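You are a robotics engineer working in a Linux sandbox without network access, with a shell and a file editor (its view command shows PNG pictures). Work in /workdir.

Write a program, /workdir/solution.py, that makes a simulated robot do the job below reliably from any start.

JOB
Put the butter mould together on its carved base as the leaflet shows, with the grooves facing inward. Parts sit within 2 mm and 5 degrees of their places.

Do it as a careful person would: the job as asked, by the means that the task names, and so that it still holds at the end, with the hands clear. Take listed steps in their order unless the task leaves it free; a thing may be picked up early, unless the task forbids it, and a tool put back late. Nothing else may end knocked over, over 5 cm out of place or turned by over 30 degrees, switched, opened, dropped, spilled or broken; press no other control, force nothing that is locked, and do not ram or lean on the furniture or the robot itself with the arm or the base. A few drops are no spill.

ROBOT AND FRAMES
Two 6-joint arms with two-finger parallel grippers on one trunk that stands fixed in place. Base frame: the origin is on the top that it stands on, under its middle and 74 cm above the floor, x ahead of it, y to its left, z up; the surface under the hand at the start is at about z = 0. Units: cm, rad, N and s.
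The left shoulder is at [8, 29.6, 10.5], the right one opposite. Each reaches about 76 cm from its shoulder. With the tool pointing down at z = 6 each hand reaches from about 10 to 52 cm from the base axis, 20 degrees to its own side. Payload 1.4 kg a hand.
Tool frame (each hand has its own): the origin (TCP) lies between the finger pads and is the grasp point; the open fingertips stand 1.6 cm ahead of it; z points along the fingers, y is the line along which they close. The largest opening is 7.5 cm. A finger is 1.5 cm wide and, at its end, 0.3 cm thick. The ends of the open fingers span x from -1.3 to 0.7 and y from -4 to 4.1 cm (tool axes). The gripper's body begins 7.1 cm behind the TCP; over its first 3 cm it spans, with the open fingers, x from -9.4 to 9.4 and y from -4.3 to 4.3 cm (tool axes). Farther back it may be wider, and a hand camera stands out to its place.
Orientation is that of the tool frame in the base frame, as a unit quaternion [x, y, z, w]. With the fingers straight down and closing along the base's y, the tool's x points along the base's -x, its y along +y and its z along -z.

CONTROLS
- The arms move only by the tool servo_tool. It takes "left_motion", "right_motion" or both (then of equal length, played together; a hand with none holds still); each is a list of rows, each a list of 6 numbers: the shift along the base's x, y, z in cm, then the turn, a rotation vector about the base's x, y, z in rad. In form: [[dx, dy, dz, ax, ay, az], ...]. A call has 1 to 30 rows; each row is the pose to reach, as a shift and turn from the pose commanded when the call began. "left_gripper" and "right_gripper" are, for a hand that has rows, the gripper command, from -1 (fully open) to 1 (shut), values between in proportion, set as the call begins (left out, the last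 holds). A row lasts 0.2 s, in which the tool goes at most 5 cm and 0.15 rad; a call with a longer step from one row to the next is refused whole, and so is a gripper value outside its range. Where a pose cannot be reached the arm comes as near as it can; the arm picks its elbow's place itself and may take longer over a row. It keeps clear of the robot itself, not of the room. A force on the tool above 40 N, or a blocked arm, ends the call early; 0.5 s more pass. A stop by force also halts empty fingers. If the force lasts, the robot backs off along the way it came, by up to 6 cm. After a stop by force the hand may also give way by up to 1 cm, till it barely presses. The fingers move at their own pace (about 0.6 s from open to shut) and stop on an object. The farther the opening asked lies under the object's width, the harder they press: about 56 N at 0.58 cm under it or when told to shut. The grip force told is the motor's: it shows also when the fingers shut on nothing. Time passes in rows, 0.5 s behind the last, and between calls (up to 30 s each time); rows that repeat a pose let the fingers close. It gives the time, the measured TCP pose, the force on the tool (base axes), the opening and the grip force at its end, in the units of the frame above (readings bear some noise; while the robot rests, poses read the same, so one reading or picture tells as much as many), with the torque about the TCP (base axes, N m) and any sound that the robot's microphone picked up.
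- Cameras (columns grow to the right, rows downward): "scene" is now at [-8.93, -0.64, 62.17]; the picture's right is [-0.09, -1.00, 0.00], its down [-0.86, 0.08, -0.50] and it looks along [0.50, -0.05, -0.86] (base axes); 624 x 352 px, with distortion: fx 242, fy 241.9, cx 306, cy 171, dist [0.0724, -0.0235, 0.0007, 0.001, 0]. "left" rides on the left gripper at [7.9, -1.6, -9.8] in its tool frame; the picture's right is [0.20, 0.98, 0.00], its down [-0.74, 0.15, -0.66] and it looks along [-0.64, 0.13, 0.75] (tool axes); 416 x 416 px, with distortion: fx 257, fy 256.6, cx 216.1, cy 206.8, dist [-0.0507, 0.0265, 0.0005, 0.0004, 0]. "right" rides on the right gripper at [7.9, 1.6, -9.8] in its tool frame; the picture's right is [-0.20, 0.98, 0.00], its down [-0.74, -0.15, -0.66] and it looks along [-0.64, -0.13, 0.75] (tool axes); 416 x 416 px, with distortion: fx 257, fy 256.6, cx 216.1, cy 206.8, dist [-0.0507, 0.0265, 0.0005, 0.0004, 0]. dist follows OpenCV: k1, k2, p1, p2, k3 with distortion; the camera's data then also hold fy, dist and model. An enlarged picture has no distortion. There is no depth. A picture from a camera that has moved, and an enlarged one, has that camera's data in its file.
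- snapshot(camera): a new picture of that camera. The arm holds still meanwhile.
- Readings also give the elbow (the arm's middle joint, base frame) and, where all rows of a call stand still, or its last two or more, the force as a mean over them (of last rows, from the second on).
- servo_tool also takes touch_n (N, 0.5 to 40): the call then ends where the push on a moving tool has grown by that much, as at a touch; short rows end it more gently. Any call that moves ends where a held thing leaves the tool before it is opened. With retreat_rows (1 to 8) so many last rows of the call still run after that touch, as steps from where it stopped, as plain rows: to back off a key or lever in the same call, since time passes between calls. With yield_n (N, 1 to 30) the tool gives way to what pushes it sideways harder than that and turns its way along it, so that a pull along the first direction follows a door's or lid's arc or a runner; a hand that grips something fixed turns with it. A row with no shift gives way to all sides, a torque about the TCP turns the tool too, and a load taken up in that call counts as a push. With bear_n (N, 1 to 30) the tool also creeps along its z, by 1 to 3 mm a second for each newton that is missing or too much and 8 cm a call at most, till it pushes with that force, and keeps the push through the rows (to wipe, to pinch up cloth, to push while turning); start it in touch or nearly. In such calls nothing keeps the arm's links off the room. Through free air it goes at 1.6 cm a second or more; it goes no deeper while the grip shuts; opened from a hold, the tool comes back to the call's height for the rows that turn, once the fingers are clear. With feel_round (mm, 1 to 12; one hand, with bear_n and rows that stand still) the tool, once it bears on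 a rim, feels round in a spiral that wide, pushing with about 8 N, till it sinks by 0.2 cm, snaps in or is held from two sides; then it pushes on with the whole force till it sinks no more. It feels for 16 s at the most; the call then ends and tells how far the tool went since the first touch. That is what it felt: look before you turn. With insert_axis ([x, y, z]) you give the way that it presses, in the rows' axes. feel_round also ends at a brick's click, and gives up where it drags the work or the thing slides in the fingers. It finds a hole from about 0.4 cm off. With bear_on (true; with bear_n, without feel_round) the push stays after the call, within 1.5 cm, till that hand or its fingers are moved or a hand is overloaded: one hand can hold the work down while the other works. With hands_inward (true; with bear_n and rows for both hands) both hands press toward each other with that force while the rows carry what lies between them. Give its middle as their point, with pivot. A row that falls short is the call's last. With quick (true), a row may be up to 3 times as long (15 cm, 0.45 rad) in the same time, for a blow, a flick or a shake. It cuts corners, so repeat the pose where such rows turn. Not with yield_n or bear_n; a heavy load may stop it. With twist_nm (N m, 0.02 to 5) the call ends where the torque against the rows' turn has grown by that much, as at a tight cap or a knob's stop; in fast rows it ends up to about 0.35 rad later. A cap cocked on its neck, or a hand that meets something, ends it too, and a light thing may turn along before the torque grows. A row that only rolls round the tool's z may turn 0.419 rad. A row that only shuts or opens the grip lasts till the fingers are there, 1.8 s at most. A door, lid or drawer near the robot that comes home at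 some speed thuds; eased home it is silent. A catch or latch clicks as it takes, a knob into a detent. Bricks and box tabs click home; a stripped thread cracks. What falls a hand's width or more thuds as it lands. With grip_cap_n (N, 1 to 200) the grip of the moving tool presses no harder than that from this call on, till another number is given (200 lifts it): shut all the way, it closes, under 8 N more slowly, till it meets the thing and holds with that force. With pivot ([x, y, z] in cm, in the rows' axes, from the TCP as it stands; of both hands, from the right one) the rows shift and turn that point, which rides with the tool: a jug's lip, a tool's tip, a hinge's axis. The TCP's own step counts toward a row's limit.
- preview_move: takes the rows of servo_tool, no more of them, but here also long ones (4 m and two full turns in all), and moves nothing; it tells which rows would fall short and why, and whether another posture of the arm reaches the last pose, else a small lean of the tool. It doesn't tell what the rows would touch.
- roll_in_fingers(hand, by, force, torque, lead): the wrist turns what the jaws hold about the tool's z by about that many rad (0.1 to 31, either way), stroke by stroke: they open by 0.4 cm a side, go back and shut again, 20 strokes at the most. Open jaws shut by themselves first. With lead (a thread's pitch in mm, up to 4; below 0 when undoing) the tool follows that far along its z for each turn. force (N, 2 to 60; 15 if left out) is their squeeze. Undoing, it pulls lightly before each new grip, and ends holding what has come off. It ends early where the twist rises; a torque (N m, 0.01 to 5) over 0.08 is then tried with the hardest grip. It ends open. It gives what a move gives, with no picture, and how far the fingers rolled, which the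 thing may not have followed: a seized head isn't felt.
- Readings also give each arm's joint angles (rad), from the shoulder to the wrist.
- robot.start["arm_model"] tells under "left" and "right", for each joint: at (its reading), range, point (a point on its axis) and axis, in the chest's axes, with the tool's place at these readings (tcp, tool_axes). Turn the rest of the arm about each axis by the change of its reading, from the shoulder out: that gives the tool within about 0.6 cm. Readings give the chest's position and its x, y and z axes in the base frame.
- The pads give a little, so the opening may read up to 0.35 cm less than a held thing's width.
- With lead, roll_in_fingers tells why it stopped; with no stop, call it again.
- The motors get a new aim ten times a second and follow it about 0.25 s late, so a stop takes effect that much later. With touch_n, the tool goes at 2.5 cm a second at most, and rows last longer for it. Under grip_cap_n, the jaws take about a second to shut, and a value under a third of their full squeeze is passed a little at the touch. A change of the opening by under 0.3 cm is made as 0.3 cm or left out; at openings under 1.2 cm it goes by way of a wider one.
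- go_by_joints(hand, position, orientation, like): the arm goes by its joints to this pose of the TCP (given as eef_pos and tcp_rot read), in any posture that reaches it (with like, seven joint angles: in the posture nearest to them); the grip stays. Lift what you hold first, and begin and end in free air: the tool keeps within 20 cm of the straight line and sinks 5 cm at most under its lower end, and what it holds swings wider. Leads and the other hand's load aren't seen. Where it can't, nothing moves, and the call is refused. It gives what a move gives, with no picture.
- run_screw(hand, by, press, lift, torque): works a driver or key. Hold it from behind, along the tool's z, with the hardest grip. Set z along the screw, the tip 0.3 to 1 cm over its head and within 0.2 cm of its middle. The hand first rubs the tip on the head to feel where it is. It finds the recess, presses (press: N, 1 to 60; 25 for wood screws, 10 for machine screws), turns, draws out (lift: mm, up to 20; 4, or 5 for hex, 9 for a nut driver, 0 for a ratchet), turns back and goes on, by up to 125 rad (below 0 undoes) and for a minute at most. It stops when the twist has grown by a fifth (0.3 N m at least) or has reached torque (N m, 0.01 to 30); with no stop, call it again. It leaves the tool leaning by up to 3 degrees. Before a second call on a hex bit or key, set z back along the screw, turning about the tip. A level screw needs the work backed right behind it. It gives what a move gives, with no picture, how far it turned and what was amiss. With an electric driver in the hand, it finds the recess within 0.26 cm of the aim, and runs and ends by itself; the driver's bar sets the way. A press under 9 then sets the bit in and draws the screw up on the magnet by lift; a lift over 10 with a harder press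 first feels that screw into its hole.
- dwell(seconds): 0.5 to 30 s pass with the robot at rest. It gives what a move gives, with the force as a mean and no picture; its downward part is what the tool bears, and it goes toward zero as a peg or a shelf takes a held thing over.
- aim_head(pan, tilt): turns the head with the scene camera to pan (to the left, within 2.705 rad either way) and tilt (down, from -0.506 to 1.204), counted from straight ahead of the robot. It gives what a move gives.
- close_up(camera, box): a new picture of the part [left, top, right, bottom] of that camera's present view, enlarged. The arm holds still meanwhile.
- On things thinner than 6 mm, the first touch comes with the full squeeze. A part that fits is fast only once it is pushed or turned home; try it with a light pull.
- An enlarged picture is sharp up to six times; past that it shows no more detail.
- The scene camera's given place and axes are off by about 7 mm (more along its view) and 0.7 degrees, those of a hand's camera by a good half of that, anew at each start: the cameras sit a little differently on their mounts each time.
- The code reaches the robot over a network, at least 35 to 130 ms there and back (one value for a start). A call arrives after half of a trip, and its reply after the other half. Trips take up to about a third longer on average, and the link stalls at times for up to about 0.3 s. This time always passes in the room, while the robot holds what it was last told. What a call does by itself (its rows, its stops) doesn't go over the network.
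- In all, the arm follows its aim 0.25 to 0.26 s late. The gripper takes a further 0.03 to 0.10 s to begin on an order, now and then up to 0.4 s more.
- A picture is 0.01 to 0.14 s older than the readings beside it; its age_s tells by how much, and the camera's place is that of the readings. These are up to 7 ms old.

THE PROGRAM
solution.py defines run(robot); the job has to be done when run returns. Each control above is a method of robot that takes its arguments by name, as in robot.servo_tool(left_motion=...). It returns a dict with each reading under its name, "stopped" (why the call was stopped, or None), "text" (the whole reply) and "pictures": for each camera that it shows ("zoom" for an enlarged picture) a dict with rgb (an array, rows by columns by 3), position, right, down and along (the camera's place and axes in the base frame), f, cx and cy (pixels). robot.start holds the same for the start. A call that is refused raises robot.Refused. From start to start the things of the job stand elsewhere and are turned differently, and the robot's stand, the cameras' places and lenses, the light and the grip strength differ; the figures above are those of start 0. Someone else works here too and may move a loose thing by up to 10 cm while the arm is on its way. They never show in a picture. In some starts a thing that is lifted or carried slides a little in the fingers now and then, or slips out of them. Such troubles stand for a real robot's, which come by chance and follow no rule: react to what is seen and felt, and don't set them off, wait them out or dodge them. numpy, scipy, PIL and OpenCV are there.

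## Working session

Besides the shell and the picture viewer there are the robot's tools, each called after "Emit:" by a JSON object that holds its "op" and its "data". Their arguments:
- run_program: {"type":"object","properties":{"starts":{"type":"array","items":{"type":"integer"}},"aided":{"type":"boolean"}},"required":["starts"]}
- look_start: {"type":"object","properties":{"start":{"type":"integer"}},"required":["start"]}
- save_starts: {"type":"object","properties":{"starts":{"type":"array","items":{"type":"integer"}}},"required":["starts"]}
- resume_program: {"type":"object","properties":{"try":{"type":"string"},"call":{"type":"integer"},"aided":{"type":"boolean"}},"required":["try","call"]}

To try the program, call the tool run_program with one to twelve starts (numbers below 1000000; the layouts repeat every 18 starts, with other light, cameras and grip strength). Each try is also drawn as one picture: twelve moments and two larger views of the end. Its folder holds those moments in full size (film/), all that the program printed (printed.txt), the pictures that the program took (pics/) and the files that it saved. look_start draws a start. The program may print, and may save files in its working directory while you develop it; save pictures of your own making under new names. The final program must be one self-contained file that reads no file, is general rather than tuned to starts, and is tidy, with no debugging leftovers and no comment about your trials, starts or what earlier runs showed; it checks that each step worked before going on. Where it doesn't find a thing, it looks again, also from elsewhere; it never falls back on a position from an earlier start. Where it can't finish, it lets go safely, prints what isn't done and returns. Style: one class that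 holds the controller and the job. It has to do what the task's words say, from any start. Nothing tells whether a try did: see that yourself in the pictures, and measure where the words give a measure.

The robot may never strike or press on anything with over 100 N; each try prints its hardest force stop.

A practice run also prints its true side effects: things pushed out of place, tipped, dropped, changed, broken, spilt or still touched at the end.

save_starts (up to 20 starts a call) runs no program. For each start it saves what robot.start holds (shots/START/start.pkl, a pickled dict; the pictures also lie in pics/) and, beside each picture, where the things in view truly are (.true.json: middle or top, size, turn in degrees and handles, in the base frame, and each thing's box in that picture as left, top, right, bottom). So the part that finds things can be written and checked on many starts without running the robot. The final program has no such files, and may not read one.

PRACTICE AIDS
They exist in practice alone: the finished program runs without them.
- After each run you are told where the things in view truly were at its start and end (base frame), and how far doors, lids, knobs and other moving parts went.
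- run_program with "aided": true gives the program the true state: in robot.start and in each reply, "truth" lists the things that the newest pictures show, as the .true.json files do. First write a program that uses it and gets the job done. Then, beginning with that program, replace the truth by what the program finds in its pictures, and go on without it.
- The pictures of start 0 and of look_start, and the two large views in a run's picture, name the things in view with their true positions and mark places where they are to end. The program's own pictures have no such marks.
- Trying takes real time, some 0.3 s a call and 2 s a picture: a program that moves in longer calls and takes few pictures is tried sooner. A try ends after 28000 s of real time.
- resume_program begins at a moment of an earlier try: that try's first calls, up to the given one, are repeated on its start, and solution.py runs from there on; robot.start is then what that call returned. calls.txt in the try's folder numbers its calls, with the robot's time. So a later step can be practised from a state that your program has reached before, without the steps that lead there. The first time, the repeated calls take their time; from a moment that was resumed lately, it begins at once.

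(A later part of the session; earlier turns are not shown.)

View /workdir/runs/057_start460/film.png

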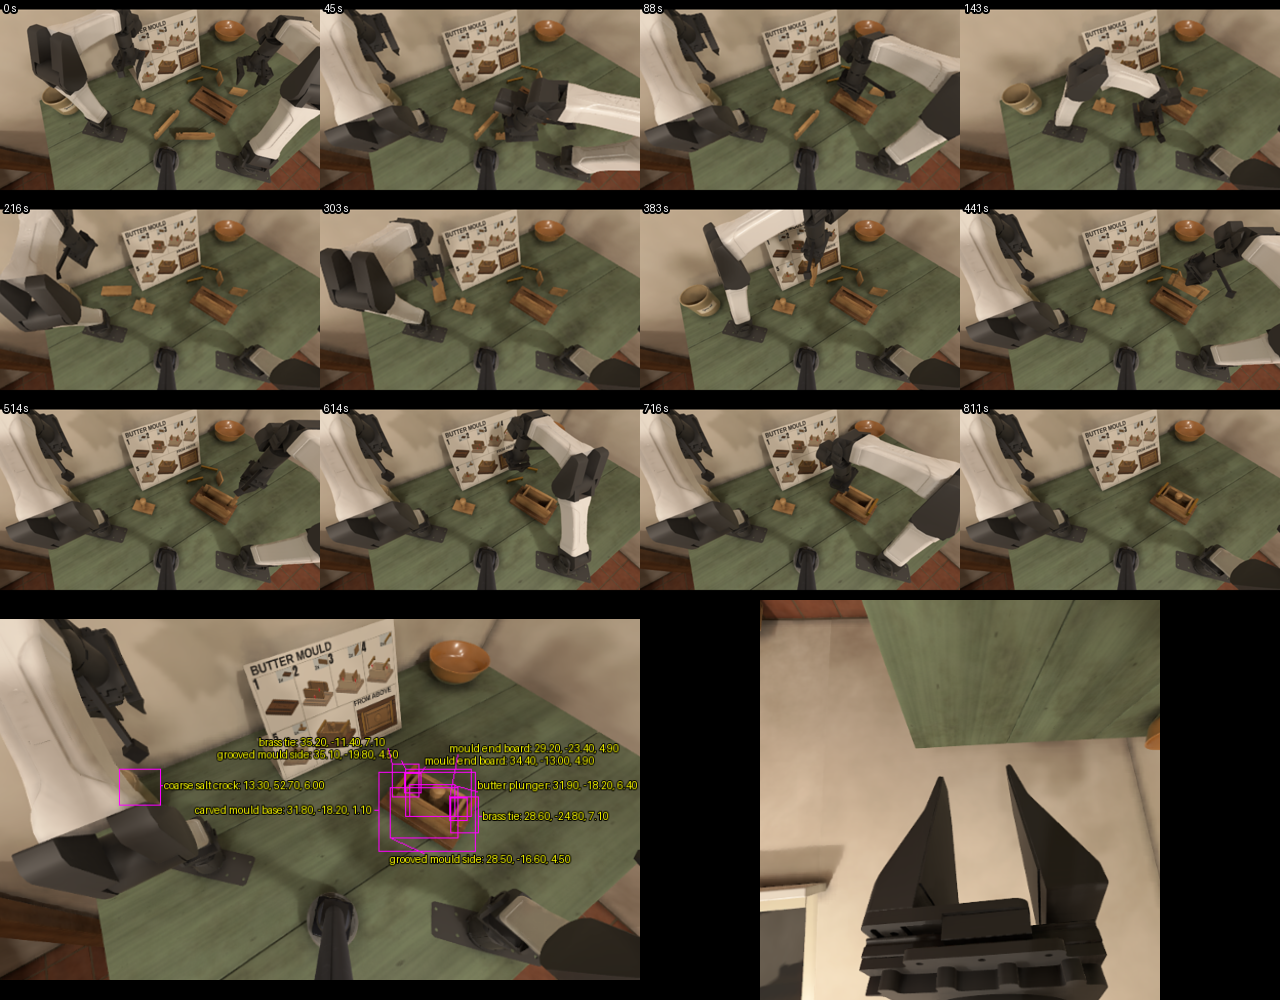

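```bash
cd /workdir && cmp solution.py tmp/final_v6.py && echo "same as tested" ; wc -l solution.py; python3 -m py_compile solution.py && echo compiled; python3 tmp/unused.py; awk 'length>120' solution.py | wc -l; grep -n "^class \|^def \|^import \|^from " solution.py; echo ---; grep -n -i "truth\|open(\|pickle\|\.save\|imwrite\|imread\|trial\|debug\|start 0\|earlier run" solution.py | head -20; echo ---; sed -n 1,40p solution.py
```

```text
same as tested
2115 solution.py
compiled
0
6:import itertools
7:from types import SimpleNamespace as Record
9:import cv2
10:import numpy as np
11:from scipy.optimize import least_squares
12:from scipy.sparse.csgraph import dijkstra
13:from scipy.spatial.transform import Rotation
21:def turn(vector):
25:def turn_of(rotation):
29:def pose(place=(0, 0, 0), rotation=None):
37:def flat_pose(x, y, z, yaw):
41:def swing(point, vector):
46:def inverse(frame):
50:def carry(frame, points):
54:def nudge(frame, step):
59:def gap(goal, frame):
64:def blend(first, second, share):
68:def lifted(frame, height):
72:def lever(arm):
79:def norm(v):
83:def unit(v):
89:def mirrored(boxes, axis):
97:def creases(boxes):
117:def corners(box):
121:def shape(boxes, posts=()):
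132:def block(frame, *boxes):
153:def ramp(value, low, high):
157:def camera_pose(picture):
162:def chroma(rgb, blur):
167:def table_tint(rgb, tint):
178:def make_view(picture, carrier, mount, tint):
195:def eye(view):
199:def project(view, points, frame=None):
214:def sight_lines(view, pixels):
222:def ground_point(view, pixels, height):
227:def in_frame(view, pixels, margin=0):
231:def silhouette(view, things, scale=1.0):
243:def veil(view, things, only=False):
257:def cast(origin, lines, things, shrink=0.0):
288:def edges_from(origin, thing):
300:def outline(view, things, spacing, only=None):
340:def find_edges(marks, reach):
375:def link(child, parent, expected, spread, about=(0, 0, 0), axes=None):
388:def link_terms(links, slots):
407:def edge_terms(marks, things, slots, slack):
434:def turn_to_match(view, things, held, limit):
449:def fit(views, things, links, reaches, spacing=7):
467:def support(result, things, views=None):
478:def doubted(result, thing, least_share, views=None):
483:def refind(views, things, part, trials, spread, about, reaches=(9, 5, 3, 2)):
516:def chain(root, angles):
529:def posture(root, tools):
548:def leeway(angles):
554:def balls(solid, margin):
566:def finger_balls(opening):
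581:def hand_balls(opening):
585:def box_distance(points, boxes):
590:def clearance(frames, spheres, things, floor=-np.inf):
610:def own_room(angles, spheres):
626:def map_layers(view, robot):
640:def cell_place(cells):
644:def disc(radius):
649:def table_outline(layers):
659:def find_walls(layers, rim):
674:def find_leaflet(layers, inside):
708:def vertices(kind):
712:def middle_of(part):
716:def on_table(kind, rotation, place):
722:def new_part(kind, frame):
728:def turn_over(part, flip):
734:def loaded_base(riders):
740:def levelled(frame, rest):
745:def table_link(part, shift, angle, rise=0.02):
749:def wood_left(view, known):
755:def mismatch(view, part, known):
765:def groove_shades(view, side, known):
780:def corner_support(views, side, known, flip):
789:def patches(view, mask, least_area):
804:def guesses(view, patch, kind, solid, rest, known):
832:def spot(view, patch, sought, rests, known):
860:def finger_outline(opening):
871:def hand_shape(opening):
876:def true_mount(picture, mount, opening):
930:def opening_for(width):
934:def sunk(frames, thin, half):
943:def grips_of(kind):
968:def present_grip(part):
972:def backed_off(tools, distance):
980:def alike(kind, frame):
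985:def nearest(kind, seat, frame):
989:def misfit(kind, frame, seat):
1010:class MouldBuilder:
2114:def run(robot):
---
483:def refind(views, things, part, trials, spread, about, reaches=(9, 5, 3, 2)):
484:    """Fits the part alone from each trial pose, and leaves it where it meets the most edges. Gives its support."""
486:    for trial in trials:
487:        part.pose = trial
488:        bond = link(part, None, trial, spread, about, trial[:3, :3])
782:    trial = Record(pose=side.pose @ flip, shape=side.shape)
783:    bond, met = link(trial, None, trial.pose, np.repeat([0.2, 0.02], 3), Z * 3.1), [0, 0, 1, 1]
784:    for marks in fit(views, [trial] + [other for other in known if other is not side], [bond], (4, 2.5, 2), 3).found:
1706:        trials = [hand.pose @ pose((x, 0, z)) @ swing(PAD, Y * angle) @ part.in_hand
1708:        share = refind(views, self.parts, part, trials, np.repeat([0.4, 0.1], 3), carry(inverse(part.in_hand), PAD))[1]
1775:        trials = [lifted(place @ swing(middle, axis * angle), rise) for rise in (0, 0.4) for angle in (0, 0.35, -0.35)]
1777:        for tried in (trials[:1], trials):
---
"""Assembles the butter mould in the leaflet's order: sides, end boards, ties, plunger.

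Lengths are in cm, angles in rad, poses are 4 x 4 matrices. The parts are found by fitting
their known shapes to the pictures, and the same fit tells where each hand truly is.
"""
import itertools
from types import SimpleNamespace as Record

import cv2
import numpy as np
from scipy.optimize import least_squares
from scipy.sparse.csgraph import dijkstra
from scipy.spatial.transform import Rotation

DEG = np.pi / 180
X, Y, Z = np.eye(3)


# ---------------------------------------------------------------- poses

def turn(vector):
    return cv2.Rodrigues(np.asarray(vector, float))[0]


def turn_of(rotation):
    return Rotation.from_matrix(rotation).as_rotvec()


def pose(place=(0, 0, 0), rotation=None):
    out = np.eye(4)
    out[:3, 3] = place
    if rotation is not None:
        out[:3, :3] = rotation
    return out


def flat_pose(x, y, z, yaw):
    return pose((x, y, z), turn(Z * yaw))
```

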